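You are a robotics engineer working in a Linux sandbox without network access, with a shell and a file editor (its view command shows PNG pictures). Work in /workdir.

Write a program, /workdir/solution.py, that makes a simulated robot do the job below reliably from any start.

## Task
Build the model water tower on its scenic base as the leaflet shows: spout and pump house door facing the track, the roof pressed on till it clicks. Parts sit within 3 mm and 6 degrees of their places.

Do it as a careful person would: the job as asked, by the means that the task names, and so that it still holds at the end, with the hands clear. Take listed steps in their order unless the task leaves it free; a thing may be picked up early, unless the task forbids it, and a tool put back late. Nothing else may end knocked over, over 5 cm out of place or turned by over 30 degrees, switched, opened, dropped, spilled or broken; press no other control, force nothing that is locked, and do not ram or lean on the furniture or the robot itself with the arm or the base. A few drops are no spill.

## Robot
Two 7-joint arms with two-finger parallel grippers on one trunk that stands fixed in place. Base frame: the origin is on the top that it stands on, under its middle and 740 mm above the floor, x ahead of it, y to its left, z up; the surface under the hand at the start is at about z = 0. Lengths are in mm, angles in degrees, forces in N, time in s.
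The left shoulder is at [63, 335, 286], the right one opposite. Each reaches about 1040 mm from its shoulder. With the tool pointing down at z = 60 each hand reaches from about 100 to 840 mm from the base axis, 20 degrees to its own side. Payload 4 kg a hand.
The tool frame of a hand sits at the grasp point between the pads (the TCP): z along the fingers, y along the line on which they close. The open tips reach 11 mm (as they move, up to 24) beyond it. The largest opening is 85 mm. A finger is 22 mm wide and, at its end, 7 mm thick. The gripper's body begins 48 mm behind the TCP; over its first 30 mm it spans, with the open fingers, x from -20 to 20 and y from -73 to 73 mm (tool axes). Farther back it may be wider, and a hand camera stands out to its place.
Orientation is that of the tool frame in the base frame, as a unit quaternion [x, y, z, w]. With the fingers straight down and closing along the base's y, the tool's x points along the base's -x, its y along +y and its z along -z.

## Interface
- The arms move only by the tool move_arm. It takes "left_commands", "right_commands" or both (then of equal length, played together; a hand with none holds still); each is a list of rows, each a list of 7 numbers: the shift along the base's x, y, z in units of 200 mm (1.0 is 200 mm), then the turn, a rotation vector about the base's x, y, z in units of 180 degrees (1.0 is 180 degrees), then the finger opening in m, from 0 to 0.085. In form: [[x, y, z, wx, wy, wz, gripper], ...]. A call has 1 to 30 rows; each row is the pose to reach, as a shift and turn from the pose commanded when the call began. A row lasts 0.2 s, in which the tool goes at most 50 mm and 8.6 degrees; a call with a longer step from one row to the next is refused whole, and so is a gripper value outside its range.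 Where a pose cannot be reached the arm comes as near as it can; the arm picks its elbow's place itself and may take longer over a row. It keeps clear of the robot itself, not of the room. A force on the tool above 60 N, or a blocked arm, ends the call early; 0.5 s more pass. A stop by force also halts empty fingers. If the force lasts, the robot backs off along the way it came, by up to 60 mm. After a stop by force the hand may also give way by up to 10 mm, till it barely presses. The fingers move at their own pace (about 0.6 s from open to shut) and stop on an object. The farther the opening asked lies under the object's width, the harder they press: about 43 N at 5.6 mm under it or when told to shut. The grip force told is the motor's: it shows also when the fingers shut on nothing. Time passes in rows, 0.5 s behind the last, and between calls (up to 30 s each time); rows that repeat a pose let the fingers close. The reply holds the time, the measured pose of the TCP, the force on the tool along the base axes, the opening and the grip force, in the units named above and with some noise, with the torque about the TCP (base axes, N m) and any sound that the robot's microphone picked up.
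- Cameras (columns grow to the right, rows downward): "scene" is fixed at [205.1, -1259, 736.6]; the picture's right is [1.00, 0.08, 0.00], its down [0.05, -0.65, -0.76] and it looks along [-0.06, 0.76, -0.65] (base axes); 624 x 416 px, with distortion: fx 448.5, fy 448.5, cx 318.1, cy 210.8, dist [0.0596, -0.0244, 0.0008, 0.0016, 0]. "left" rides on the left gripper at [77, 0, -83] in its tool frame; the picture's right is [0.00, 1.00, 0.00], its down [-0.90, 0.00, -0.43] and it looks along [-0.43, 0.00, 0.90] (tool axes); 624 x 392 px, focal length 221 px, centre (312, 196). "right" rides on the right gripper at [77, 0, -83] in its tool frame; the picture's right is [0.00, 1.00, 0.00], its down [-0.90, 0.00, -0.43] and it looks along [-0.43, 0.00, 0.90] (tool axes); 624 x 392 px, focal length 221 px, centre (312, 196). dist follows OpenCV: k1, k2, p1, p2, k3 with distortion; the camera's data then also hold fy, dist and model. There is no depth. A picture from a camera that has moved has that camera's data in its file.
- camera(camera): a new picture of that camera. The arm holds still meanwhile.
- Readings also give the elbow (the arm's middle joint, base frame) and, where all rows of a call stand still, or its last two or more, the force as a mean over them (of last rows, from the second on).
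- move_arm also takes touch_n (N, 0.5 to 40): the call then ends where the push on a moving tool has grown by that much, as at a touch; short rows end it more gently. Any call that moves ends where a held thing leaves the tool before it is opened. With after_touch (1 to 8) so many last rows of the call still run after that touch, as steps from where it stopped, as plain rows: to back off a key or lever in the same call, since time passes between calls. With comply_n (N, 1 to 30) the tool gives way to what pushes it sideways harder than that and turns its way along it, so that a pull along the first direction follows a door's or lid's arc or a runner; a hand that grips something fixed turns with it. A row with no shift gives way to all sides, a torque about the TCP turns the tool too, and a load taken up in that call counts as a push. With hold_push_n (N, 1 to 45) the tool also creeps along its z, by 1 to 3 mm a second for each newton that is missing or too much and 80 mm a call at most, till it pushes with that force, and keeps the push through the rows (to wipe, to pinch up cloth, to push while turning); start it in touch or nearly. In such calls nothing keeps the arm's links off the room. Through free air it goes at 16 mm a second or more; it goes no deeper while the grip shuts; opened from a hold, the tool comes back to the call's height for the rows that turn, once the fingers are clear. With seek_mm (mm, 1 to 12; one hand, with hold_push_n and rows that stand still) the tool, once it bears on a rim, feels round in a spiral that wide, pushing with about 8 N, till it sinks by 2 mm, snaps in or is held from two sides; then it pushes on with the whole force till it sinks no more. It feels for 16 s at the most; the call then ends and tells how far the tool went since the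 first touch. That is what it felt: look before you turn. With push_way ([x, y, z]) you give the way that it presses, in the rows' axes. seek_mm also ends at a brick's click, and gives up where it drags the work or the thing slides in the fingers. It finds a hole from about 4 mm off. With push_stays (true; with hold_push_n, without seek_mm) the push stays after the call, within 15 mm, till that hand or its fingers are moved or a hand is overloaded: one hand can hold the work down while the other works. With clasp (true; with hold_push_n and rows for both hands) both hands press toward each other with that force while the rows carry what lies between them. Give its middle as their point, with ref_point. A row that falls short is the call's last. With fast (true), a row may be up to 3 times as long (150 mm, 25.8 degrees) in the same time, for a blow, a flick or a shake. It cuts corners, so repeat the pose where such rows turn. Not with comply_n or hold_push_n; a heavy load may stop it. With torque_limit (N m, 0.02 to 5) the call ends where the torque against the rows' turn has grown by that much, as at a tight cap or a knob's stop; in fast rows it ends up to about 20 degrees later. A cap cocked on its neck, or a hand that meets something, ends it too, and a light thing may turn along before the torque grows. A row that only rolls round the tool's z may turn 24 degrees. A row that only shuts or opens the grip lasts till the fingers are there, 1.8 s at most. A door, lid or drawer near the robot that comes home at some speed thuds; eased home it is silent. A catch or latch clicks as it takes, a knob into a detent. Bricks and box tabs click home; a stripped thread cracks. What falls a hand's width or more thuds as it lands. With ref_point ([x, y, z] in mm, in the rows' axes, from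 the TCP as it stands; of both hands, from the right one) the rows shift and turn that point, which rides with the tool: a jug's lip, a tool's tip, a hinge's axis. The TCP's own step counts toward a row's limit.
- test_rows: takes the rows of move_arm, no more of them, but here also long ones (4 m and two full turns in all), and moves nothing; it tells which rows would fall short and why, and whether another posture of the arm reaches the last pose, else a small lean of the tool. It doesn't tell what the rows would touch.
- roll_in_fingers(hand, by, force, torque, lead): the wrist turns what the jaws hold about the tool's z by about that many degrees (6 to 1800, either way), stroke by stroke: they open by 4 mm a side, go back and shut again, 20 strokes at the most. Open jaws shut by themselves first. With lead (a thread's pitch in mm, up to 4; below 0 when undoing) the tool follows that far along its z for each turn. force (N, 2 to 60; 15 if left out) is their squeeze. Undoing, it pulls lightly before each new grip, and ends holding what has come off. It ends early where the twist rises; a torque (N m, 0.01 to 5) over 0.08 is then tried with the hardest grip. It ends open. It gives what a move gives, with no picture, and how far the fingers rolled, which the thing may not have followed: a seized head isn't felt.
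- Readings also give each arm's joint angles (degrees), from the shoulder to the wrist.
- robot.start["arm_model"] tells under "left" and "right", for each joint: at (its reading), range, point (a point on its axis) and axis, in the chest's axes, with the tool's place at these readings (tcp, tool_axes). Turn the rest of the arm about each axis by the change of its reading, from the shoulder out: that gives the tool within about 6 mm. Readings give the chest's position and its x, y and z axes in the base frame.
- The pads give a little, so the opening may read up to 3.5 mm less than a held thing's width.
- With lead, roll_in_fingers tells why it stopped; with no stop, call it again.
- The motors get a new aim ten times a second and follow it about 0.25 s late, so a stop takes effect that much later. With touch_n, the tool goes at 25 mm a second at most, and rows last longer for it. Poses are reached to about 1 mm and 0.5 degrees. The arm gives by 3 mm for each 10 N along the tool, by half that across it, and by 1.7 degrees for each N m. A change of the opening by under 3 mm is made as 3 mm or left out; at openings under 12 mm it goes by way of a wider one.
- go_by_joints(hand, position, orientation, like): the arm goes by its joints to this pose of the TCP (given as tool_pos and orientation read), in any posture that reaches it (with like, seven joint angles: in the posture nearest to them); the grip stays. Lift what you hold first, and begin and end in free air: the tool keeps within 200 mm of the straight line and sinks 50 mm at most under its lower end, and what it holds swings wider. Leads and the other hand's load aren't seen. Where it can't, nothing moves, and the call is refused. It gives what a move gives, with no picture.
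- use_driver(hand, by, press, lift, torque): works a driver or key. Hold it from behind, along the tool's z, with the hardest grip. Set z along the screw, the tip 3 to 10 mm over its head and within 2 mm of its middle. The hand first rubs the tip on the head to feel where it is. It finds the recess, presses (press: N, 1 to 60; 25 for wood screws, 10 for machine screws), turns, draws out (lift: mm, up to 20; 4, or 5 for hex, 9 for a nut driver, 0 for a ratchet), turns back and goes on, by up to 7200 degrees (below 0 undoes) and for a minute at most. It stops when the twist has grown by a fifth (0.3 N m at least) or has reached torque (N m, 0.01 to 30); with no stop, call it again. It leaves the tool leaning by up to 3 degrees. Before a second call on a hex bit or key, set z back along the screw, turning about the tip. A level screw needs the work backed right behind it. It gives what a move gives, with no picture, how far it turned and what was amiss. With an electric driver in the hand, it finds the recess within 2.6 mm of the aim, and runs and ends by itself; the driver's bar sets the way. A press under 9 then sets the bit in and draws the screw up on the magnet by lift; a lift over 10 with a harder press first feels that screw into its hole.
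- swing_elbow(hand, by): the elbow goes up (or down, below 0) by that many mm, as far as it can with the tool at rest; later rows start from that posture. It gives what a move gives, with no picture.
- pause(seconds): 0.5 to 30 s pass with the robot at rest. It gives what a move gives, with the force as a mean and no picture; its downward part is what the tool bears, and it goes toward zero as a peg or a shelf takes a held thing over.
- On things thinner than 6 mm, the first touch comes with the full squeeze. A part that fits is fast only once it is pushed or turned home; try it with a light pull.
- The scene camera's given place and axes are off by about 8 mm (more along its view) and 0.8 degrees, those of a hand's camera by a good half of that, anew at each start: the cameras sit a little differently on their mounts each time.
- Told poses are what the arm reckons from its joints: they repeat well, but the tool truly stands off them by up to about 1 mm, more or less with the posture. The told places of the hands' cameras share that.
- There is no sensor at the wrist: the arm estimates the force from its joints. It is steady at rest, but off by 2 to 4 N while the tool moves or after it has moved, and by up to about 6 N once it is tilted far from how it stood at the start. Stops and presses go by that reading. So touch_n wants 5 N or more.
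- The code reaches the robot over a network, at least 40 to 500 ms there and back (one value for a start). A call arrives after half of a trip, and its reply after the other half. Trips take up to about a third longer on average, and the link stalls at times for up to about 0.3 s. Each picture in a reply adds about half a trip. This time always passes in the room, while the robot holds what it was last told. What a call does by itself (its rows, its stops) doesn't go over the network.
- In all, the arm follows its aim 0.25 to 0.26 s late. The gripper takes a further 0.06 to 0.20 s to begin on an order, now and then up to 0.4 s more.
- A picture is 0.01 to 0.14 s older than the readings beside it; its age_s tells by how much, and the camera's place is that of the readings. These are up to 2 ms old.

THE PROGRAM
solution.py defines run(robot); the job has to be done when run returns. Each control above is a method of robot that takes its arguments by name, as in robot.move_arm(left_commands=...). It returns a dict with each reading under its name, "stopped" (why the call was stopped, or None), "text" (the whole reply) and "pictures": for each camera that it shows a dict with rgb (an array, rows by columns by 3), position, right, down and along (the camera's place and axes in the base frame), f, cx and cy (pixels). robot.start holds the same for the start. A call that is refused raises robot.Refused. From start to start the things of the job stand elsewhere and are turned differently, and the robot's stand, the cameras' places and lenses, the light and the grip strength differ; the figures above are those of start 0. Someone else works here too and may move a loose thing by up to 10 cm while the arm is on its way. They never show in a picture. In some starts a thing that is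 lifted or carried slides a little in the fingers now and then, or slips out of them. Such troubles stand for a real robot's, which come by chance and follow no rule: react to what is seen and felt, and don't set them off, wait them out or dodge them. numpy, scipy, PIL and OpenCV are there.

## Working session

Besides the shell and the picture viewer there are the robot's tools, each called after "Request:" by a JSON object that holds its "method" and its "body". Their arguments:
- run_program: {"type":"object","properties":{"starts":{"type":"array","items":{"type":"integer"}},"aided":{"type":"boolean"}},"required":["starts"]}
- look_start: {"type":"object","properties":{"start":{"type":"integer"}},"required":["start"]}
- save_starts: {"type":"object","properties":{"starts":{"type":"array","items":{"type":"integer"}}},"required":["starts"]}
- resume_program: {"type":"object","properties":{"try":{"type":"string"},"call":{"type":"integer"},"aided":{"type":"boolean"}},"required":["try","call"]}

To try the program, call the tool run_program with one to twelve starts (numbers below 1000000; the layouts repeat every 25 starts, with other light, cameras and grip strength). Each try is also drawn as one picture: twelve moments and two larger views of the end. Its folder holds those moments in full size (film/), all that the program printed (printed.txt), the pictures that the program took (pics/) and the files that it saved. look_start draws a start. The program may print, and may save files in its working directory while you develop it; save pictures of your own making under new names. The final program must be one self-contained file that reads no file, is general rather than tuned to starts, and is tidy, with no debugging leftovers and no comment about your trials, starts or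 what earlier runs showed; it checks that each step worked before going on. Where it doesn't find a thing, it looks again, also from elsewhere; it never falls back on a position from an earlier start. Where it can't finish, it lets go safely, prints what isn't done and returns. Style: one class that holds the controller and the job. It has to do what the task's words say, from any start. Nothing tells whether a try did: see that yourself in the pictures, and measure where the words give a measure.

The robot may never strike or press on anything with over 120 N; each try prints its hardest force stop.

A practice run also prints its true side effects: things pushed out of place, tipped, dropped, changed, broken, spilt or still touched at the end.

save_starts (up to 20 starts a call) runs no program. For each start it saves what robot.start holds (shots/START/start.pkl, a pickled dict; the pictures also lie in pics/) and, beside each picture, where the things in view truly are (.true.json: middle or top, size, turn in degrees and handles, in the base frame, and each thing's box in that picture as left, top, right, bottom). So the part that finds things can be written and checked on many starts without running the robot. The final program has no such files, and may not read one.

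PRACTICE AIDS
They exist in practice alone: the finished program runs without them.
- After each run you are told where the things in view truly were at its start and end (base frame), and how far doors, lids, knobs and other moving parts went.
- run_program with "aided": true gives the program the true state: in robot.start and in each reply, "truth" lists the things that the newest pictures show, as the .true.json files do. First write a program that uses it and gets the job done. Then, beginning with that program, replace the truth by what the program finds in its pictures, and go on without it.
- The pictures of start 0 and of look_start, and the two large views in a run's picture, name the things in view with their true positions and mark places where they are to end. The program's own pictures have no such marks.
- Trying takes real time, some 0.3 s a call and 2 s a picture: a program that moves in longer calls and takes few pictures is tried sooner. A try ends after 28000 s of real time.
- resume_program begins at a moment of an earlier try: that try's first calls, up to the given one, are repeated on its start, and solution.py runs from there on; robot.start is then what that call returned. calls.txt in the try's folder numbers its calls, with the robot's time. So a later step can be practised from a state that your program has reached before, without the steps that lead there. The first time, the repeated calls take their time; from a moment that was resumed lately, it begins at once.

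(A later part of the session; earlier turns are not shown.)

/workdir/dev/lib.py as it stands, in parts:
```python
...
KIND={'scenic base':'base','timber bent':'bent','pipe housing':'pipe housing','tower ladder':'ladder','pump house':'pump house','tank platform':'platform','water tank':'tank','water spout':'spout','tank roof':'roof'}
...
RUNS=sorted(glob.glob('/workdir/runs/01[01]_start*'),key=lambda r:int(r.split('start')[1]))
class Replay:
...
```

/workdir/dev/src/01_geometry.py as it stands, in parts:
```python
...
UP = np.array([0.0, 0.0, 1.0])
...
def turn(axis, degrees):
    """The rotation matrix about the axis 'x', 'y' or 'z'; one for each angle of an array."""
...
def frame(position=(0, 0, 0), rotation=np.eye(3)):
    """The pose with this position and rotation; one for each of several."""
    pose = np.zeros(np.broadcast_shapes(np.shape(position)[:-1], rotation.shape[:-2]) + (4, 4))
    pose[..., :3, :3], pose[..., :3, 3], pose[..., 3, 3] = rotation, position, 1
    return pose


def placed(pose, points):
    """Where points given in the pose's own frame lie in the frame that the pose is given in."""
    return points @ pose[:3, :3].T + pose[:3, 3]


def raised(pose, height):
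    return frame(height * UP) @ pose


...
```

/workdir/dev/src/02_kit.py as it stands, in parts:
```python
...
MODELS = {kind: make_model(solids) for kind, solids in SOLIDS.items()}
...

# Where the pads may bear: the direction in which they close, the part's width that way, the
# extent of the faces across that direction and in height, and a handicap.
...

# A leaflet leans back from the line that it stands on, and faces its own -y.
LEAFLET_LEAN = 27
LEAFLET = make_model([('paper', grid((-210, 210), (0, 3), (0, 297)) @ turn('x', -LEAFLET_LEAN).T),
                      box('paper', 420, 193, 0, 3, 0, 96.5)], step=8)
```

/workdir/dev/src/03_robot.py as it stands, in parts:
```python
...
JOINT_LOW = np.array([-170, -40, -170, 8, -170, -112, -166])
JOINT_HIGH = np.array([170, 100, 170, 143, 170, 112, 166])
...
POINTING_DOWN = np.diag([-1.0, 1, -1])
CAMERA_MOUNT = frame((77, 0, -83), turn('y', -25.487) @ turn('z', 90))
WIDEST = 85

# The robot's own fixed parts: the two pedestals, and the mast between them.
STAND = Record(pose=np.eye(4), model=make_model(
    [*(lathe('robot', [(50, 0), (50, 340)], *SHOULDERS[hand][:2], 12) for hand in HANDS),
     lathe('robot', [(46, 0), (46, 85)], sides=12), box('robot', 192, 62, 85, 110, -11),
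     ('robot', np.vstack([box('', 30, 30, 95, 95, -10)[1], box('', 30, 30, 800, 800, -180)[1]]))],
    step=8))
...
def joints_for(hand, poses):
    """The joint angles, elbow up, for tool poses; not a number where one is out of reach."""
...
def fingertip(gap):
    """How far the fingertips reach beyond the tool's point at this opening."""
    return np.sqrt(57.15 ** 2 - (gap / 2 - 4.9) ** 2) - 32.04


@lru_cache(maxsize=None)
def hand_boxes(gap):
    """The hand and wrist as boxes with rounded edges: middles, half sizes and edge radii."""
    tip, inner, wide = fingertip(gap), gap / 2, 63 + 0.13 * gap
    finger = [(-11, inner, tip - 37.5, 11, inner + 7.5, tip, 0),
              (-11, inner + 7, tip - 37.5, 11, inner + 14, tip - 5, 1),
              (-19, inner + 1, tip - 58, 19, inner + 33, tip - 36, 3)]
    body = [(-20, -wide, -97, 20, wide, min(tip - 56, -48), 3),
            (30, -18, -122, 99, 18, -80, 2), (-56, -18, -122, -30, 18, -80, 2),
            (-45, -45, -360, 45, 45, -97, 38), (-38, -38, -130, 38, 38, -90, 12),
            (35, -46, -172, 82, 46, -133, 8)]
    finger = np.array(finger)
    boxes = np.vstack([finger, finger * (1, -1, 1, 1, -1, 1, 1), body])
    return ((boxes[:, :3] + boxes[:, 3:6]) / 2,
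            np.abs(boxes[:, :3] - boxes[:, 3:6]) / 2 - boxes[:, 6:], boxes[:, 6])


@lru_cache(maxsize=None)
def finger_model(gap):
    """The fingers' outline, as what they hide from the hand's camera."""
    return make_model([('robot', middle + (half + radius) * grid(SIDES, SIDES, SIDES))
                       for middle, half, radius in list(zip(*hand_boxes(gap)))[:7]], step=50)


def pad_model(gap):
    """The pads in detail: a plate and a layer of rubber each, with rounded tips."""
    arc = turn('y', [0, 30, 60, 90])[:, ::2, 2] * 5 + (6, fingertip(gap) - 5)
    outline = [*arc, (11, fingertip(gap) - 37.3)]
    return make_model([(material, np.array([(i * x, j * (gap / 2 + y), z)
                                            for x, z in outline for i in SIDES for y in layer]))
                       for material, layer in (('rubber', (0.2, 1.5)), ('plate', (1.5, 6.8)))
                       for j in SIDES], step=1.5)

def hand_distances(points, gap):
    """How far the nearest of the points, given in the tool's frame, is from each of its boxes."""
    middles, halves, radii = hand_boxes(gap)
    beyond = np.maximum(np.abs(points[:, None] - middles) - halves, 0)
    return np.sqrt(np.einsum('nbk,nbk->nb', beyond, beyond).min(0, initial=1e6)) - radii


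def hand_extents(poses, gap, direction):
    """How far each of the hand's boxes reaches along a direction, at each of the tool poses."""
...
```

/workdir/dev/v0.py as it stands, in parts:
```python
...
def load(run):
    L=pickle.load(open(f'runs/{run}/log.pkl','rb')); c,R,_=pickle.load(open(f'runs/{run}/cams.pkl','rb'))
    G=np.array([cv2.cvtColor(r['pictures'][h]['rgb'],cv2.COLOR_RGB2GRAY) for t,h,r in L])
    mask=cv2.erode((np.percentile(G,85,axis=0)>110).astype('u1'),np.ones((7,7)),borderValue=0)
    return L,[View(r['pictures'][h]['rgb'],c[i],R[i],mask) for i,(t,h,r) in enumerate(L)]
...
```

```bash
cd /workdir && cat tmp/t3.py; echo ------; cat tmp/t4.py; echo ------; cat tmp/t7.py; echo -----; cat tmp/s.py; echo ----; cat tmp/sheet.py; ls shots shots/0 shots/0/pics
```

```text
exec(open('dev/lib.py').read())
# mount from the base alone (all views), then the pads' shape from the median picture
def fingers(gap): 
    m,h,r=hand_boxes(gap); return make_model([('f',a+(b+c)*grid(SIDES,SIDES,SIDES)) for a,b,c in zip(m[:7],h,r)],step=30)
FM=fingers(85.)
out=[]
for run in RUNS[:14]:
    R=Replay(run); b=Builder(R); V=R.feed(b,range(len(R.D['log'])))
    T=[Record(model=MODELS[KIND[t['name']]],pose=true_pose(t),kind=KIND[t['name']]) for t in R.truth if t['name'] in KIND]
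    base=[t for t in T if t.kind=='base'][0]; p0=base.pose
    sur=lambda v:[STAND,Record(model=FM,pose=v.tool)]+[t for t in T if t is not base]
    mount=CAMERA_MOUNT; P=np.diag(1/np.square([5,5,5,.5,.5,.5,.5,.5,1,.01,.01,.5]))*30
    for it,lw in enumerate((5,4,3,3,2,2,1.5,1.5,1.2,1,1,.8,.8)):
        vs=V[:6] if it<5 else V
        if it in(0,5,9): sh=[shown_edges(base,v,sur(v)) for v in vs]
        H=P.copy(); g=P@np.r_[twist_between(mount,CAMERA_MOUNT),twist_between(base.pose,p0)]; ws=[];rs=[]
        for s,v in zip(sh,vs):
            v.pose=v.tool@mount
            Jb,r,w=edge_equations(base,s,v,lw,base.pose[:3,3]); Jm=-edge_equations(base,s,v,lw,v.pose[:3,3])[0]@np.kron(np.eye(2),v.tool[:3,:3])
            J=np.c_[Jm,Jb]; H+=(J.T*w)@J; g+=(J.T*w)@r; ws.append(w); rs.append(r)
        d=np.linalg.solve(H,g); mount=twisted(mount,d[:6]); base.pose=twisted(base.pose,d[6:])
    w=np.concatenate(ws); r=np.concatenate(rs)
    print(run[-7:],b.hand,twist_between(CAMERA_MOUNT,mount),twist_between(p0,base.pose),w.mean().round(2),np.sqrt((w*r*r).sum()/w.sum()).round(2))
    out.append((mount,np.percentile([v.rgb for v in V],60,axis=0).astype('u1'),V[0].gap))
pickle.dump(out,open('tmp/mounts.pkl','wb'))
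------
exec(open('dev/lib.py').read())
M=pickle.load(open('tmp/mounts.pkl','rb'))
def pads(gap,dt=0,L=37.5,rub=1.3,th=6.6,hw=11,r=4,dg=0):
    tip=fingertip(gap)+dt
    face=[(s*x,z) for s in SIDES for x,z in[(hw,tip-L)]+[(hw-r+r*np.cos(a),tip-r+r*np.sin(a)) for a in np.radians([0,30,60,90])]]
    S=[(m,np.array([(x,s*(gap/2+dg+y),z) for x,z in face for y in ys])) for s in SIDES for m,ys in(('rubber',(0,rub)),('plate',(rub,th)))]
    return make_model(S,step=1)
def back(gap):
    tip=fingertip(gap)
    return make_model([box('k',14,12,tip-40,tip-4,0,s*(gap/2+7.5)) for s in SIDES]+[box('k',38,30,tip-70,tip-43,0,s*(gap/2+19)) for s in SIDES],step=30)
par=dict(dt=0,L=37.5,rub=1.3,th=6.6,hw=11,r=4,dg=0)
V=[]
for m,rgb,g in M:
    v=make_view(dict(rgb=rgb,f=221.1,cx=312,cy=196,position=m[:3,3],right=m[:3,0],down=m[:3,1],along=m[:3,2])); v.m0=v.pose; V.append(v)
B=[Record(model=back(85.1),pose=np.eye(4))]
def evaluate(par,show=False):
    model=pads(85.1,**par); D=[]; S=[];ims=[];E=[]
    for v in V:
        b=Record(model=model,pose=np.eye(4))
        s=fit(b,[v],lambda v:B,[5,5,5,.001,.001,.001]); D.append(b.pose[:3,3])
        k=shown_edges(b,v,B); J,r,w=edge_equations(b,k,v,1.5,np.zeros(3)); E.append(np.sqrt((w*r*r).sum()/w.sum())); S.append(s)
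        if show and len(ims)<3:
            uv=project(v,placed(b.pose,model.edges[k])); ims.append(zoom(v.rgb,uv[uv[:,0]<312],620,.5))
    if show: sheet(ims); print(np.array(D).T)
    return np.mean(S),np.mean(E),np.mean(D,0),np.std(D,0)
print(evaluate(par,True))
for k,d in dict(L=.5,rub=.2,th=.25,hw=.2,r=1,dg=.2).items():
    for s in SIDES: print(k,s*d,*[np.round(x,3) for x in evaluate({**par,k:par[k]+s*d})[:3]])
------
exec(open('dev/lib.py').read())
M=pickle.load(open('tmp/mounts.pkl','rb')); n=int(sys.argv[1])
for run,(mount,_,_) in list(zip(RUNS,M))[int(sys.argv[2])::2]:
    R=Replay(run); b=Builder(R); b.mounts=dict.fromkeys(HANDS,mount); V=[v for v in R.feed(b,range(len(R.D['log']))) if v.tag in('over','ring')][:n]
    t0=time.time()
    white=np.median([np.median(tints(v.rgb)[:230:3,::3],(0,1)) for v in V],0)
    for v in V: add_maps(v,white,[STAND,Record(model=finger_model(85),pose=v.tool)])
    T=[Record(pose=true_pose(t),kind=KIND[t['name']]) for t in R.truth if t['name'] in KIND]
    c=[t for t in T if t.kind=='base'][0].pose[:3,3]
    spots=norm(PLAN-c,axis=2)<600
    t1=time.time(); txt=[]; ta=0
    for kind,m in MODELS.items():
        t2=time.time(); P=likely_spots(m,np.eye(4),V,spots,6); ta+=time.time()-t2
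        poses=frame(rotation=turn('z',np.arange(0,360/SYMMETRY[kind],15)))
        res=[best_match(m,poses,p+grid(range(-12,13,3),range(-12,13,3),[0]),V) for p in P]
        tr=[t for t in T if t.kind==kind]; s=''
        good=[[i for i,(sc,p) in enumerate(res) if norm(p[:2,3]-t.pose[:2,3])<7] for t in tr]
        for g,t in zip(good,tr):
            if not g: s+='MISS '; continue
            i=max(g,key=lambda i:res[i][0]); e=twist_between(t.pose,res[i][1])[5]; per=360/SYMMETRY[kind]; e=(e+per/2)%per-per/2
            s+=f'{res[i][0]*100:.0f}'+(f'#{i}' if i>=len(tr) else '')+(f'!{e:.0f}' if abs(e)>15 else '')+' '
        bad,bp=max([r for i,r in enumerate(res) if i not in sum(good,[])],key=lambda r:r[0]); on=[t.kind.split()[-1][:2] for t in T if norm(t.pose[:2,3]-bp[:2,3])<35]
        txt.append(f'{kind.split()[-1][:5]} {s}/{bad*100:.0f}'+''.join(on))
    print(run[-7:],' | '.join(txt),f'{t1-t0:.1f} {ta:.1f} {time.time()-t1-ta:.1f}',flush=True)
-----
import pickle,sys,cv2,numpy as np
D=pickle.load(open(f'runs/{sys.argv[1]}/log.pkl','rb')); L=D['log']
idx=eval(sys.argv[2]); ims=[L[i][2]['rgb'][:,:,::-1] for i in idx]
while len(ims)%3: ims.append(ims[0]*0)
cv2.imwrite('tmp/a.png',np.vstack([np.hstack(ims[k:k+3]) for k in range(0,len(ims),3)]))
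----
import pickle, json, numpy as np, cv2, glob, os
ids=sorted(int(os.path.basename(p)) for p in glob.glob('shots/*'))
names=['scenic base','timber bent','pipe housing','tower ladder','pump house','tank platform','water tank','water spout','tank roof']
ims=[]
for i in ids:
    d=pickle.load(open(f'shots/{i}/start.pkl','rb'))
    im=d['pictures']['scene']['rgb'][:,:,::-1].copy()
    cv2.putText(im,str(i),(5,25),0,0.9,(0,255,255),2)
    ims.append(im)
    T={}
    for c in ['scene','left','right']:
        for t in json.load(open(f'shots/{i}/pics/000_{c}.true.json'))['things']:
            T[(t['name'],tuple(t['centre']))]=t
    print(i,'L',d['left_tool_pos'],'R',d['right_tool_pos'],'cam',d['pictures']['scene']['position'], d['pictures']['scene']['f'], d['chest position'], im.shape, d['pictures']['left']['f'], d['pictures']['left']['rgb'].shape)
    print('   ','; '.join(f"{t['name'].split()[-1]} {int(t['centre'][0])},{int(t['centre'][1])},{int(t['centre'][2])} y{int(t['yaw'])}" for n in names for t in T.values() if t['name']==n))
    print('    other:',set(t['name'] for t in T.values() if t['name'] not in names))
for k in range(0,len(ims),9):
    g=ims[k:k+9]
    while len(g)<9: g.append(np.zeros_like(ims[0]))
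    cv2.imwrite(f'tmp/sheet{k//9}.png',np.vstack([np.hstack(g[r*3:r*3+3]) for r in range(3)]))
shots:
0
1
10
11
12
13
14
15
16
17
18
19
2
20
21
22
23
24
3
30
4
6
7
8
9

shots/0:
pics
start.pkl

shots/0/pics:
000_left.json
000_left.png
000_left.true.json
000_right.json
000_right.png
000_right.true.json
000_scene.json
000_scene.png
000_scene.true.json
```

View /workdir/start0/pics/000_scene.png

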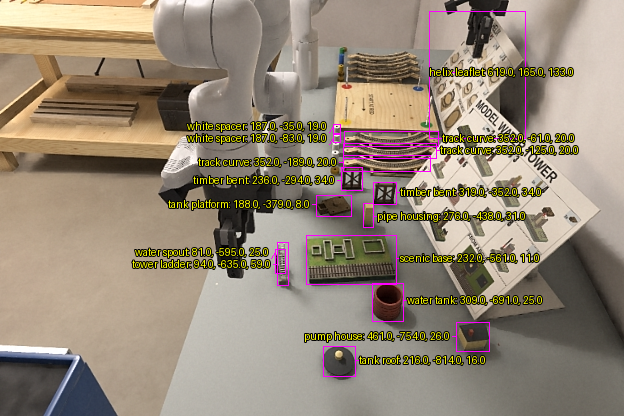

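```bash
cd /workdir && cat > tmp/lay.py <<'E'
exec(open('dev/lib.py').read())
import json,os
ids=sorted(int(os.path.basename(p)) for p in glob.glob('shots/*'))
ALL={}
for i in ids:
    d=pickle.load(open(f'shots/{i}/start.pkl','rb')); T={}
    for c in ['scene','left','right']:
        for t in json.load(open(f'shots/{i}/pics/000_{c}.true.json'))['things']: T[(t['name'],tuple(t['centre']))]=t
    for r in RUNS:
        if int(r.split('start')[1])==i:
            for t in Replay(r).truth: T[(t['name'],tuple(t['centre']))]=t
    ALL[i]=list(T.values())
    ks=[t for t in T.values() if t['name'] in KIND]
    print(i,len(ks),'; '.join(f"{t['name'].split()[-1][:5]} {int(t['centre'][0])},{int(t['centre'][1])}"+(f" y{int(t['yaw'])}" if 'base' in t['name'] or 'leaf' in t['name'] else '') for t in T.values() if 'base' in t['name'] or 'leaf' in t['name']), 'L',d['left_tool_pos'],'R',d['right_tool_pos'])
pickle.dump(ALL,open('tmp/all.pkl','wb'))
print(ALL[0][0])
E
python3 tmp/lay.py
```

```text
0 10 base 232,-561 y8; leafl 619,165 y-90; leafl 519,-479 y-75 L [542.6, -28.2, 287.4] R [64.6, -800.6, 271.1]
1 10 base 370,399 y-45; leafl 571,189 y-135 L [446.2, 514.6, 245.0] R [369.7, 68.9, 328.7]
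2 10 base 199,-520 y-9; leafl 534,-578 y-99; leafl 619,165 y-90 L [536.6, -85.5, 297.2] R [460.5, -593.1, 318.2]
3 10 base 239,-410 y-79; leafl 569,-416 y-102 L [451.6, -86.1, 240.5] R [209.8, -781.7, 298.5]
4 10 base 304,373 y-134; leafl 487,143 y-139 L [395.4, 582.9, 287.6] R [374.4, 41.6, 346.8]
6 10 base 307,-3 y-80; leafl 532,56 y-100 L [430.4, 332.4, 251.4] R [448.3, -102.8, 323.6]
7 10 base 316,447 y143; leafl 542,177 y-132 L [445.8, 559.5, 265.2] R [370.3, 69.5, 315.9]
8 10 base 222,-407 y-83; leafl 531,-405 y-83 L [376.8, -9.3, 347.2] R [206.1, -780.9, 285.2]
9 10 base 154,-37 y-2; leafl 553,14 y-93 L [453.2, 75.8, 318.0] R [463.4, -284.0, 305.0]
10 10 base 294,564 y-154; leafl 525,156 y-138 L [440.8, 609.7, 243.2] R [374.3, 40.0, 325.4]
11 10 base 242,-500 y-90; leafl 619,165 y-90; leafl 552,-551 y-89 L [541.7, -36.6, 297.2] R [63.9, -801.4, 260.5]
12 10 base 240,-510 y-90; leafl 619,165 y-90; leafl 551,-503 y-77 L [542.2, -35.9, 343.4] R [62.2, -676.4, 342.2]
13 10 base 215,404 y-41; leafl 508,135 y-130 L [485.2, 501.1, 316.6] R [374.4, 38.6, 264.4]
14 10 base 243,-57 y-83; leafl 531,-22 y-86 L [375.9, 13.7, 272.4] R [477.9, -485.7, 280.2]
15 10 base 221,448 y119 L [429.0, 618.0, 244.8] R [373.2, 47.6, 337.5]
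16 10 base 280,-527 y-98; leafl 619,165 y-90 L [543.1, -21.9, 294.1] R [64.3, -802.1, 309.0]
17 10 base 182,-552 y11; leafl 619,165 y-90 L [539.2, -68.0, 292.4] R [68.6, -805.4, 282.9]
18 10 base 332,-416 y-98; leafl 563,-481 y-94 L [371.6, -58.8, 323.7] R [408.8, -630.9, 275.4]
19 9 base 316,333 y124; leafl 517,167 y-123 L [442.8, 541.4, 343.4] R [375.3, 8.8, 252.5]
20 10 base 319,402 y46; leafl 500,159 y-130 L [208.2, 782.0, 307.0] R [376.7, 5.9, 284.0]
21 10 base 247,431 y-60; leafl 528,151 y-139 L [443.0, 603.2, 302.4] R [375.2, 24.4, 340.7]
22 10 base 243,9 y-93; leafl 547,-107 y-81 L [537.1, 83.4, 326.4] R [479.1, -333.6, 261.6]
23 10 base 278,385 y-133; leafl 517,140 y-141 L [410.4, 473.3, 275.9] R [374.5, 32.6, 274.4]
24 10 base 229,-447 y-87; leafl 619,265 y-90 L [542.4, -27.7, 337.2] R [61.7, -676.5, 328.9]
30 10 base 198,519 y43; leafl 445,165 y-137 L [441.2, 528.4, 284.8] R [370.2, 66.4, 347.6]
{'name': 'scenic base', 'centre': [232.0, -561.0, 11.0], 'size': [184.0, 124.0, 21.0], 'yaw': 8.0, 'tilt': 0, 'foot_top_z': [0.0, 21.0]}
```

View /workdir/tmp/sheet1.png

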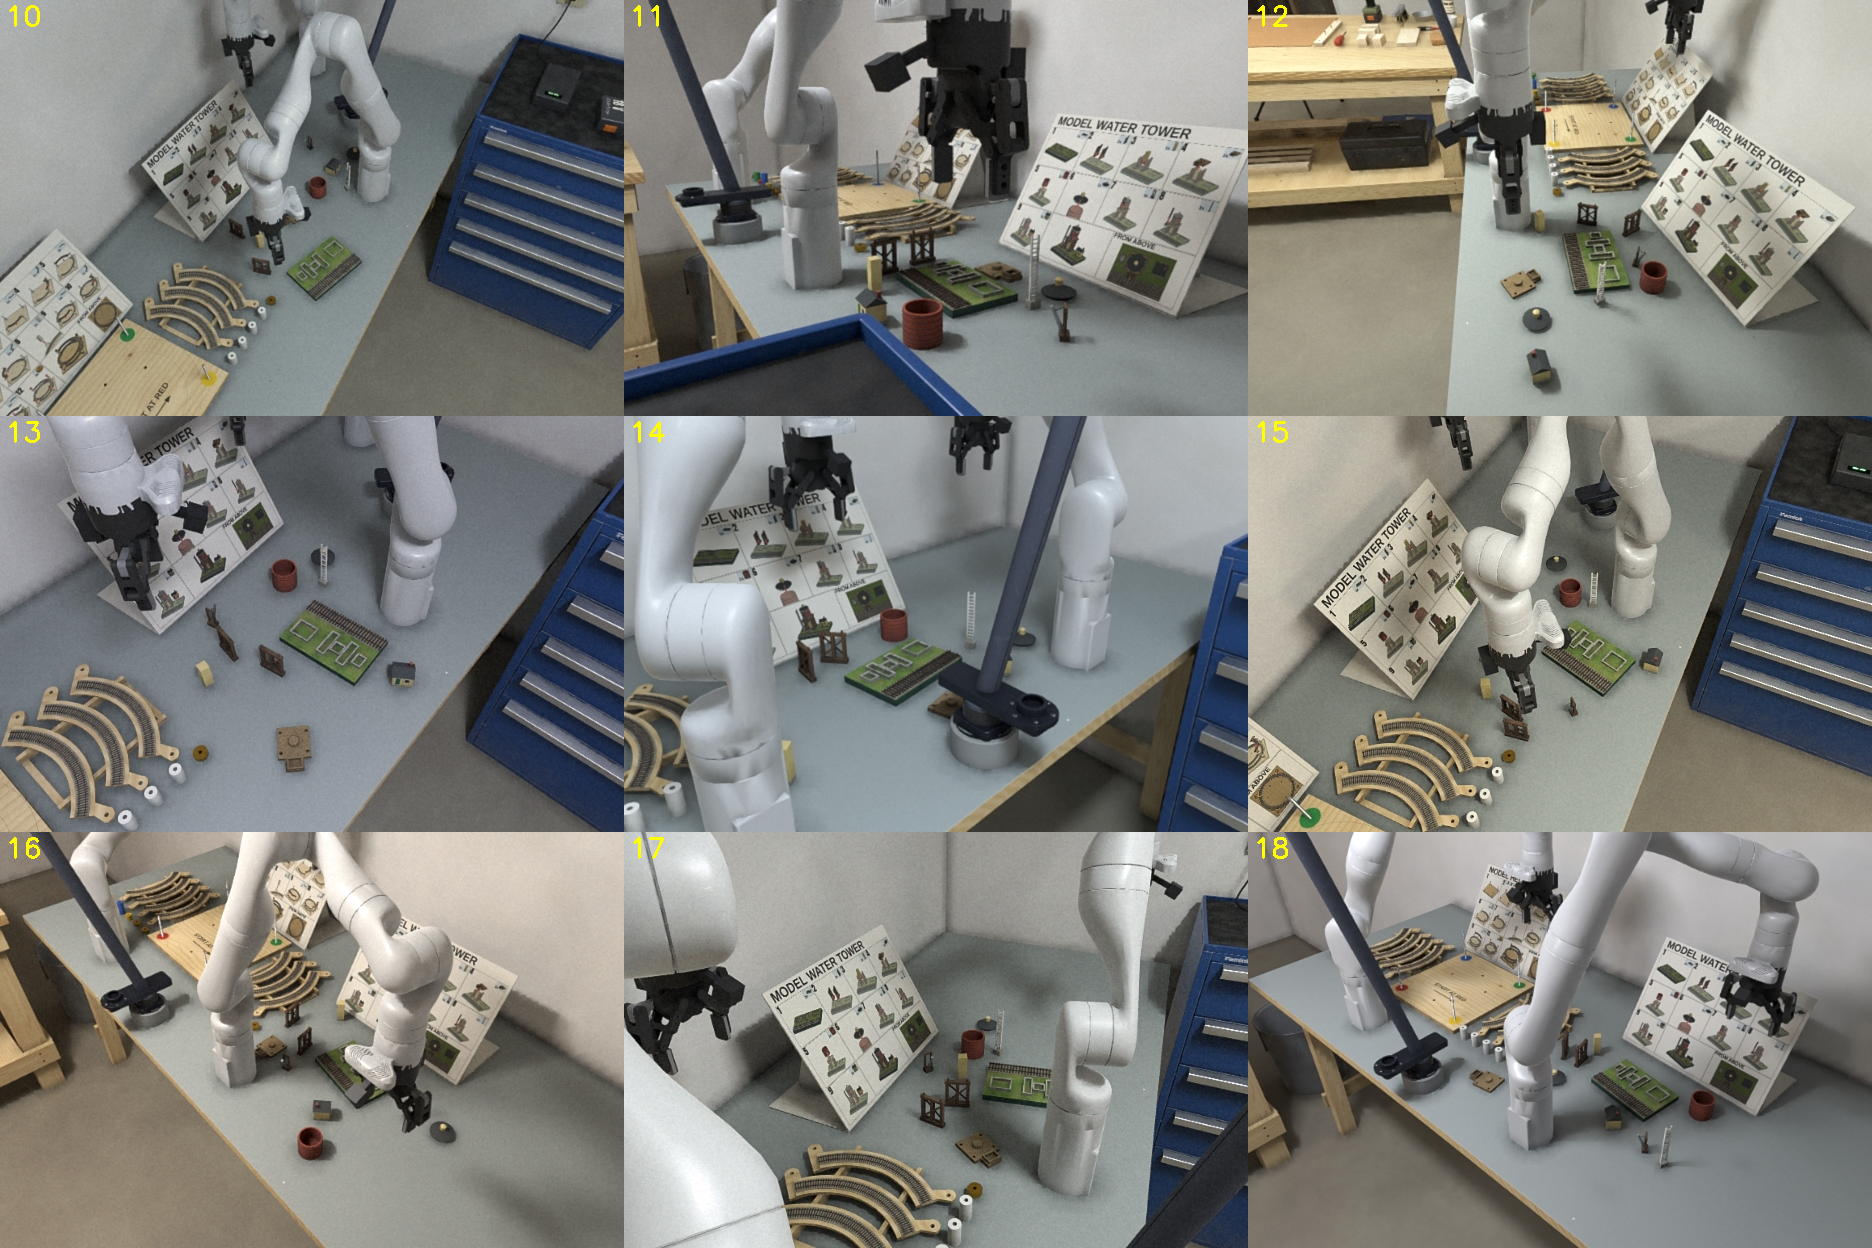

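```bash
cd /workdir && python3 -c "
import pickle
d=pickle.load(open('shots/0/start.pkl','rb'))
print([k for k in d])
for j in d['arm_model']['left']['joints'] if 'joints' in d['arm_model']['left'] else d['arm_model']['left']: print(j)
print(d['text'][:1500] if 'text' in d else '')
print({k:v for k,v in d['pictures']['left'].items() if k!='rgb'})
"; ls runs/011_start13 runs/011_start13/film; head -30 runs/011_start13/calls.txt; cat runs/008_start0/printed.txt | head -40
```

```text
['stopped', 'text', 'time', 'left_tool_pos', 'left_orientation', 'left_wrist_force', 'left_moment', 'left_finger_gap', 'left_finger_force', 'left_joint angles', 'left_elbow', 'right_tool_pos', 'right_orientation', 'right_wrist_force', 'right_moment', 'right_finger_gap', 'right_finger_force', 'right_joint angles', 'right_elbow', 'chest position', 'chest axes', 'pictures', 'arm_model']
at
range
point
axis
slides
tcp
tool_axes
time: 0.0
left_tool_pos: [542.6, -28.2, 287.4]
left_orientation: [0.0, 1.0, 0.0, 0.0]
left_wrist_force: [0.0, 0.0, 0.0]
left_moment: [0.0, 0.0, 0.0]
left_finger_gap: 85.1
left_finger_force: 0.1
left_joint angles: [32.1, 43.6, -11.7, 46.1, 8.0, 90.9, 139.5]
left_elbow: [308.2, 180.9, 591.1]
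right_tool_pos: [64.6, -800.6, 271.1]
right_orientation: [0.0, 1.0, 0.0, 0.0]
right_wrist_force: [0.0, 0.0, 0.0]
right_moment: [0.0, 0.0, 0.0]
right_finger_gap: 85.1
right_finger_force: 0.1
right_joint angles: [-85.8, 23.7, 5.8, 83.0, -2.4, 73.4, -88.2]
right_elbow: [66.9, -500.0, 671.1]
chest position: [-0.1, -0.0, 285.9]
chest axes: [[1.0, 0.0, 0.0], [0.0, 1.0, 0.0], [0.0, 0.0, 1.0]]
{'position': array([466.3, -28.4, 368.3]), 'right': array([0.0016, 1.    , 0.0012]), 'down': array([ 0.9033, -0.0019,  0.4291]), 'along': array([ 4.291e-01,  5.000e-04, -9.033e-01]), 'f': 221.1, 'cx': 312.0, 'cy': 196.0, 'age_s': 0.042}
runs/011_start13:
calls.txt
film
film.png
log.pkl
pics
printed.txt
solution.py

runs/011_start13/film:
00_0s.png
01_11s.png
02_24s.png
03_37s.png
04_47s.png
05_60s.png
06_72s.png
07_83s.png
08_94s.png
09_107s.png
10_123s.png
11_134s.png
1 2.8 s go_by_joints
2 5.1 s go_by_joints
3 7.4 s go_by_joints
4 9.2 s go_by_joints
5 11.1 s go_by_joints
6 15.2 s go_by_joints
7 19.3 s go_by_joints
8 19.6 s camera
9 22.1 s go_by_joints
10 24.4 s go_by_joints
11 24.8 s camera
12 27.1 s go_by_joints
13 29.2 s go_by_joints
14 29.6 s camera
15 32.1 s go_by_joints
16 34.5 s go_by_joints
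17 36.9 s go_by_joints
18 39.4 s go_by_joints
19 41.7 s go_by_joints
20 42.0 s camera
21 44.2 s go_by_joints
22 44.6 s camera
23 47.1 s go_by_joints
24 49.3 s go_by_joints
25 49.7 s camera
26 54.5 s go_by_joints
27 54.8 s camera
28 59.2 s go_by_joints
29 59.6 s camera
30 61.9 s go_by_joints
gj [-62.82  17.76   0.    96.08   0.    66.17 -57.18] [-61.7, 17.7, 1.9, 96.2, -0.7, 66.1, -56.2] [ 0.3 -0.3  0.1] dt 2.4 1.1
time: 2.4
left_tool_pos: [542.6, -28.1, 287.3]
left_orientat ['stopped', 'text', 'time', 'left_tool_pos', 'left_orientation', 'left_wrist_force', 'left_moment', 'left_finger_gap', 'left_finger_force', 'left_joint angles', 'left_elbow', 'right_tool_pos', 'right_orientation', 'right_wrist_force', 'right_moment', 'right_finger_gap', 'right_finger_force', 'right_joint angles', 'right_elbow', 'chest position', 'chest axes', 'truth', 'pictures']
gj [ 16.5   -2.39   0.   110.31   0.    72.08 -96.5 ] [15.8, -2.3, -0.5, 110.2, 0.1, 72.3, -96.4] [-0.3 -0.2  0.2] dt 4.2 1.6
gj [ 16.5   -2.39   0.   110.31   0.    72.08 143.5 ] [21.0, -2.4, 4.7, 110.4, 0.0, 72.1, 143.5] [ 0.1  0.3 -0.3] dt 12.9 4.8
gj [-99.21  10.1    0.    96.65   0.    73.25 -80.79] [-94.6, 10.1, 5.8, 96.7, -1.1, 73.3, -79.4] [ 0.1 -0.5 -0.2] dt 12.1 4.8
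gj [-85.14  27.6    0.    90.73   0.    61.67   5.14] [-85.2, 27.7, 0.2, 90.5, -0.1, 61.9, 5.2] [0.  0.  0.1] dt 5.1 2.1
go [-0.3  0.4 -0.4] [0.16 0.01 0.23] [-1.7, -0.5, 0.9] 38.6
go [-0.4 -0.3 -0.1] [-0.32 -0.03  0.14] [-0.8, 0.1, 0.0] 39.4
go [ 0.8 -0.4 -0.1] [0.16 0.01 0.14] [-1.8, -1.2, -1.3] 40.3
  cam [ 0.42  0.93 -0.08]
  pause [ 0.7 -0.2 -0.1] [0.16 0.01 0.14] [-1.9, -1.1, -1.0] 42.2
  cam [ 0.52  0.83 -0.08]
go [ 0.3 -0.1  0.3] [ 0.16  0.01 -0.34] [-2.0, 0.4, 0.3] 43.3
go [0.3 0.3 0. ] [-0.32 -0.03  0.14] [1.0, 0.4, -0.9] 44.2
go [-0.9 -0.1  0.4] [0.16 0.01 0.14] [-0.7, 0.1, -0.9] 45.0
  cam [ 0.42  1.03 -0.48]
  pause [-0.8  0.   0.4] [0.16 0.01 0.14] [-0.3, 0.1, -1.0] 47.0
  cam [ 0.62  0.93 -0.28]
go [ 0.3 -0.2  0.1] [0.16 0.01 0.14] [-0.7, 0.1, -0.2] 48.1
go [ 0.1  0.1 -0.2] [-0.32 -0.03 -0.34] [-0.3, -1.0, -1.0] 49.0
go [ 0.1 -0.1 -0.3] [0.07 0.09 0.14] [1.0, 0.0, -1.0] 49.9
  cam [ 0.32  0.7  -0.38]
  pause [ 0.1  0.  -0.2] [0.07 0.09 0.14] [1.1, 0.2, -1.0] 51.9
  cam [ 0.32  0.6  -0.38]
go [ 0.2 -0.2  0. ] [0.07 0.09 0.14] [-0.3, -0.3, 1.8] 52.9
go [-0.5  0.   0. ] [ 0.16  0.01 -0.34] [-0.9, 0.4, -0.1] 53.8
go [-0.2  0.2 -0.1] [-0.32 -0.03  0.23] [-1.1, -0.3, -0.2] 54.6
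  cam [ 0.27  0.61 -0.03]
  pause [-0.2  0.2 -0.1] [-0.32 -0.03  0.23] [-1.0, -0.2, -0.3] 56.5
  cam [ 0.27  0.51 -0.03]
go [ 0.8  0.3 -0.2] [ 0.16  0.01 -0.34] [1.3, 0.4, 2.4] 57.7
go [-0.5  0.2  0.1] [0.16 0.01 0.23] [-0.2, 0.1, 0.5] 58.6
go [-0.3 -0.9  0. ] [-0.32 -0.03  0.3 ] [0.3, 0.8, 1.4] 59.5
  cam [ 0.27  0.99 -0.03]
  pause [-0.3 -0.8  0.1] [-0.32 -0.03  0.3 ] [0.3, 0.8, 1.3] 61.5
  cam [ 0.17  0.79 -0.13]
go right [ 100 -900    0] err [ 0.7  0.7 10.5] 0.24 F [-1.6, -1.0, 2.0] gap 85.1 0.0 J [-85.0, 53.9, 1.9, 78.8, -2.1, 47.4, 7.3] stopped in row 1 (right hand): the force on the tool changed by as much as was asked; the commanded pose now lies on the row's line, as far along as the tool got t 65.5 [] 0.9
touch [ 100.7 -899.3   10.5] [ 0.16  0.01 -0.18] [-1.6, -1.0, 2.0] 65.5
```

```bash
cd /workdir && python3 -c "
import pickle
d=pickle.load(open('shots/0/start.pkl','rb'))
print(d['arm_model']['left']['range'])
"; grep -h "joint angles\|J \[" -r runs/00[5-9]*/printed.txt | head -5; cat dev/explib.py | head -40; sed -n 40,70p runs/008_start0/printed.txt | cut -c1-330
```

```text
[[-175.0, 175.0], [-126.0, 126.0], [-175.0, 175.0], [2.0, 145.0], [-175.0, 175.0], [-117.0, 117.0], [-175.0, 175.0]]
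go right [ 300 -560  260] err [-0.5 -0.8 -0.9] 0.37 F [0.3, -1.2, -0.3] gap 85.1 0.0 J [-45.0, 6.4, -0.8, 109.1, 0.0, 64.2, -175.9] None t 3.4 [] 2.2
go left [400 150 350] err [-0.8  0.3  0.6] 0.16 F [-1.1, 0.3, -0.5] gap 85.1 0.1 J [15.9, 10.5, -14.5, 87.2, 2.6, 82.5, 149.5] None t 7.5 [] 1.2
go right [ 350 -250  250] err [-0.9  0.   0.7] 0.47 F [-0.8, -1.6, -0.2] gap 85.1 0.1 J [89.2, 27.2, 102.9, 116.1, -27.7, 72.9, -155.9] None t 12.9 [] 2.9
go left [350  10 300] err [ 0.  -0.5 -1. ] 0.23 F [1.0, -0.2, 0.9] gap 85.1 0.0 J [-29.9, 86.8, -124.5, 126.2, 78.6, 56.1, 166.0] None t 19.6 [] 4.0
go right [ 350 -250  250] err [ 0.6  0.2 -0.3] 0.51 F [-0.2, -1.5, -1.3] gap 85.1 0.1 J [91.8, 14.4, 92.6, 116.1, -15.9, 65.6, -127.0] None t 22.1 [] 1.7
import numpy as np, pickle, time, cv2
from scipy.spatial.transform import Rotation as Rot
CAM=np.array([77.,0,-83])
def down(yaw=0,pitch=0,roll=0):
    # yaw about z; pitch>0 tilts fingers forward (away from the camera side)
    R0=np.diag([-1.,1,-1])
    return Rot.from_euler('z',yaw,degrees=True).as_matrix()@Rot.from_euler('y',-pitch,degrees=True).as_matrix()@Rot.from_euler('x',roll,degrees=True).as_matrix()@R0
class H:
    def __init__(s,robot):
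        s.r=robot; s.last=robot.start; s.g={h:min(.085,robot.start[h+'_finger_gap']/1000) for h in('left','right')}; s.log=[]
    def pose(s,h): return np.array(s.last[h+'_tool_pos'],float),Rot.from_quat(s.last[h+'_orientation']).as_matrix()
    def go(s,h,p,R=None,g=None,step=40,ang=8,**kw):
        p0,R0=s.pose(h)
        if R is None: R=R0
        if g is not None: s.g[h]=g
        d=np.array(p,float)-p0; w=Rot.from_matrix(R@R0.T).as_rotvec(degrees=True)
        n=int(max(1,np.ceil(np.linalg.norm(d)/step),np.ceil(np.linalg.norm(w)/ang)))
        if n>30:
            s.go(h,p0+d/2,Rot.from_rotvec(w/2,degrees=True).as_matrix()@R0,g,step,ang,**kw); return s.go(h,p,R,g,step,ang,**kw)
        rows=[[*(d*k/n/200),*(w*k/n/180),s.g[h]] for k in range(1,n+1)]
        t=time.time()
        s.last=s.r.move_arm(**{h+'_commands':rows},**kw)
        q,Q=s.pose(h)
        if np.abs(q-p).max()>2.5 or s.last['stopped']: print('go',h,np.round(p,1),'err',np.round(q-p,1),round(np.degrees(Rot.from_matrix(Q@R.T).magnitude()),2),'F',s.last[h+'_wrist_force'],'gap',s.last[h+'_finger_gap'],s.last[h+'_finger_force'],'J',s.last[h+'_joint angles'],s.last['stopped'],'t',s.last['time'],list(s.last.get('pictures',{})), round(time.time()-t,1))
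        return s.last
    def snap(s,h,tag=''):
        r=s.r.camera(camera=h)
        s.log.append((tag,h,r)); return r
    def look(s,h,target,dist,yaw,pitch,tag=''):
        R=down(yaw,pitch); al=R@np.array([-.43,0,.903]); c=np.array(target,float)-dist*al
        s.go(h,c-R@CAM,R); return s.snap(h,tag)
    def save(s,n='log.pkl'): pickle.dump(s.log,open(n,'wb'))
touch [ 100.7 -899.3   10.5] [ 0.16  0.01 -0.18] [-1.6, -1.0, 2.0] 65.5
85.1 stopped in row 1 (right hand): the force on the tool changed by as much as was asked; the commanded pose now lies on the row's line, as far along as the tool got 65.5
 rest [ 100.7 -899.6   10.6] [ 0.16  0.01 -0.18] [-1.4, -1.2, 1.5] 66.7
 +1 [ 100.7 -899.7   11.5] [ 0.16  0.01 -0.18] [-1.7, -0.5, -0.3] 67.5
 +2 [ 100.6 -899.8   14.2] [ 0.    0.   -0.18] [-0.2, 0.7, -0.1] 68.4
go right [ 100 -900    0] err [ 0.   0.1 18.4] 0.24 F [-0.3, 1.7, 2.0] gap 60.5 0.6 J [-85.0, 53.2, 2.1, 78.5, -2.3, 48.4, 7.5] stopped in row 2 (right hand): the force on the tool changed by as much as was asked; the commanded pose now lies on the row's line, as far along as the tool got t 72.8 [] 0.9
touch [ 100.  -899.9   18.4] [ 0.16  0.01 -0.18] [-0.3, 1.7, 2.0] 72.8
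60.5 stopped in row 2 (right hand): the force on the tool changed by as much as was asked; the commanded pose now lies on the row's line, as far along as the tool got 72.8
 rest [  99.9 -900.1   18.4] [ 0.16  0.01 -0.18] [0.0, 1.3, 1.5] 74.0
 +1 [  99.8 -900.1   19.6] [ 0.16  0.01 -0.18] [-0.2, 1.6, 0.1] 74.8
 +2 [  99.8 -900.    21.9] [ 0.16  0.01 -0.18] [0.1, 0.2, -1.0] 75.7
go right [ 100 -900    0] err [ 0.1  0.1 22.2] 0.18 F [0.3, 1.2, 3.0] gap 40.5 0.2 J [-84.9, 52.9, 2.3, 78.6, -2.5, 48.7, 7.7] stopped in row 2 (right hand): the force on the tool changed by as much as was asked; the commanded pose now lies on the row's line, as far along as the tool got t 79.9 [] 0.8
touch [ 100.1 -899.9   22.2] [ 0.    0.   -0.18] [0.3, 1.2, 3.0] 79.9
40.5 stopped in row 2 (right hand): the force on the tool changed by as much as was asked; the commanded pose now lies on the row's line, as far along as the tool got 79.9
 rest [ 100.1 -900.    22.3] [ 0.    0.   -0.18] [0.4, 0.9, 2.4] 81.1
 +1 [ 100.3 -899.7   23.2] [ 0.    0.   -0.18] [-0.1, 0.0, 1.5] 82.0
 +2 [ 100.2 -899.9   25.3] [ 0.    0.   -0.18] [-0.5, 1.2, 0.6] 82.9
go right [ 100 -900    0] err [ 0.  -0.2 24. ] 0.24 F [-2.0, 0.3, 0.4] gap 20.0 0.1 J [-84.8, 52.8, 2.5, 78.2, -2.7, 49.2, 7.8] stopped in row 1 (right hand): the force on the tool changed by as much as was asked; the commanded pose now lies on the row's line, as far along as the tool got t 87.2 [] 0.7
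touch [ 100.  -900.2   24. ] [ 0.16  0.01 -0.18] [-2.0, 0.3, 0.4] 87.2
20.0 stopped in row 1 (right hand): the force on the tool changed by as much as was asked; the commanded pose now lies on the row's line, as far along as the tool got 87.2
 rest [ 100.  -900.4   24. ] [ 0.16  0.01 -0.18] [-2.2, 0.3, 0.0] 88.3
 +1 [ 100.2 -900.4   25. ] [ 0.16  0.01 -0.18] [-1.4, 1.2, -0.2] 89.2
 +2 [ 100.3 -900.5   27.1] [ 0.16  0.01 -0.18] [-1.0, 1.6, -1.5] 90.0
go right [ 100 -900    0] err [-0.1  0.5 23.7] 0.24 F [-0.7, -0.4, 1.4] gap 0.0 32.0 J [-84.7, 52.6, 2.6, 78.8, -2.9, 48.5, 8.0] stopped in row 2 (right hand): the force on the tool changed by as much as was asked; the commanded pose now lies on the row's line, as far along as the tool got t 93.8 [] 1.1
touch [  99.9 -899.5   23.7] [-0.16 -0.01 -0.18] [-0.7, -0.4, 1.4] 93.8
0.0 stopped in row 2 (right hand): the force on the tool changed by as much as was asked; the commanded pose now lies on the row's line, as far along as the tool got 93.8
 rest [  99.8 -899.8   23.7] [-0.16 -0.01 -0.18] [-0.6, -0.9, 0.7] 95.0
 +1 [ 100.1 -900.4   24.7] [-0.16 -0.01 -0.18] [-0.3, 1.3, 0.1] 95.8
 +2 [ 100.1 -900.6   26.7] [-0.16 -0.01 -0.18] [0.3, 0.5, -0.8] 96.7
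time: 97.6
left_tool_pos: [542.6, -28.2, 287.4]
```

```bash
cd /workdir && python3 - <<'E'
import re
p='dev/src/02_kit.py'; s=open(p).read()
a=s.index('# Where the pads may bear'); b=s.index('# A leaflet leans')
s=s[:a]+'''# Where the pads may bear: the headings of the hand, the part's width between the pads, the height
# of the spot, how far the fingertips may reach past it (best first), and a handicap.
HOLDS = {
    'bent': [([90], 8, 59, (12, 8), 0), ([0], 52, 59, (12, 6), 4)],
    'pipe housing': [([0], 18, 52, (12, 6), 0)],
    'platform': [([90, 270], 58, 5, (3.5, 1, -1), 0), (range(0, 360, 15), 20, 12, (3, 1), 6)],
    'tank': [([0], 54.6, 36, (14, 7), 0)],
    'roof': [([0], 13.2, 23, (6, 4, 2), 0)],
    'spout': [([90, 270], 20, 42, (12, 7), 0)],
    'ladder': [([0], 15.1, 106, (14, 7), 0), ([90], 3.6, 106, (14, 7), 2)],
    'pump house': [([0, 180], 36, 34, (10, 6), 0), ([90, 270], 42, 37, (10, 6), 0)],
}

'''+s[b:]
open(p,'w').write(s)
p='dev/src/03_robot.py'; s=open(p).read()
s=s.rstrip('\n')+'''


@lru_cache(maxsize=None)
def grasps_of(kind):
    """The ways to hold a part: the tool's poses in the part's frame, the widths, and their costs."""
    cloud, grasps = MODELS[kind].cloud[::3], []
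    for headings, width, height, reaches, handicap in HOLDS[kind]:
        for heading, tilt, aside, (rank, reach) in product(
                headings, range(-180, 180, 10), (0, -6, 6), enumerate(reaches)):
            rotation = turn('z', heading) @ turn('y', tilt) @ POINTING_DOWN
            pose = frame(height * UP - rotation @ (aside, 0, fingertip(width) - reach), rotation)
            if (hand_distances(placed(inv(pose), cloud), width + 2) > PART_ROOM).all():
                grasps.append((pose, width, handicap + rank + abs(aside) / 6))
    return [np.array(column) for column in zip(*grasps)]


def reach_costs(hand, poses, widths, rise):
    """How awkward it is to come straight down to each of the tool poses; infinite if impossible."""
    joints = np.array([joints_for(hand, raised(poses, share * rise)) for share in (0, 0.5, 1)])
    margins = np.minimum(joints - JOINT_LOW, JOINT_HIGH - joints).min((0, -1))
    straight = np.abs(joints[..., 5]).min(0)
    slant = np.degrees(np.arccos(np.clip(-poses[..., 2, 2], -1, 1)))
    costs = (slant / 15) ** 1.5 + np.maximum(0, 6 - margins) / 3 + np.maximum(0, 25 - straight) / 3
    for width in set(widths):
        heights = -hand_extents(poses[widths == width], width, -UP)
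        costs[widths == width] += np.where((heights > TABLE_ROOM).all(-1), 0, np.inf)
    smooth = np.abs(joints[2] - joints[0]).max(-1) < 45
    return np.where(smooth & ~np.isnan(costs), costs, np.inf)


'''
s=s.replace('''WIDEST = 85
''','''WIDEST = 85

# The room that each of the hand's boxes needs from the part that it grasps, and over the table.
PART_ROOM = np.array([0.3, 2, 4] * 2 + [4] * 6)
TABLE_ROOM = np.array([0.8, 2, 20] * 2 + [42] * 6)
''')
open(p,'w').write(s)
E
cat > tmp/p1.py <<'E'
exec(open('dev/lib.py').read())
for k in HOLDS:
    t=time.time(); P,W,C=grasps_of(k); print(k,len(P),len(MODELS[k].cloud),round(time.time()-t,2))
print(len(MODELS['base'].cloud),len(STAND.model.cloud),len(LEAFLET.cloud))
E
python3 tmp/p1.py
```

```text
bent 259 1940 0.14
pipe housing 154 888 0.04
platform 1080 2239 1.99
tank 159 2037 0.06
roof 79 1246 0.07
spout 322 798 0.08
ladder 322 1524 0.13
pump house 616 1601 0.25
10631 3544 3564
```

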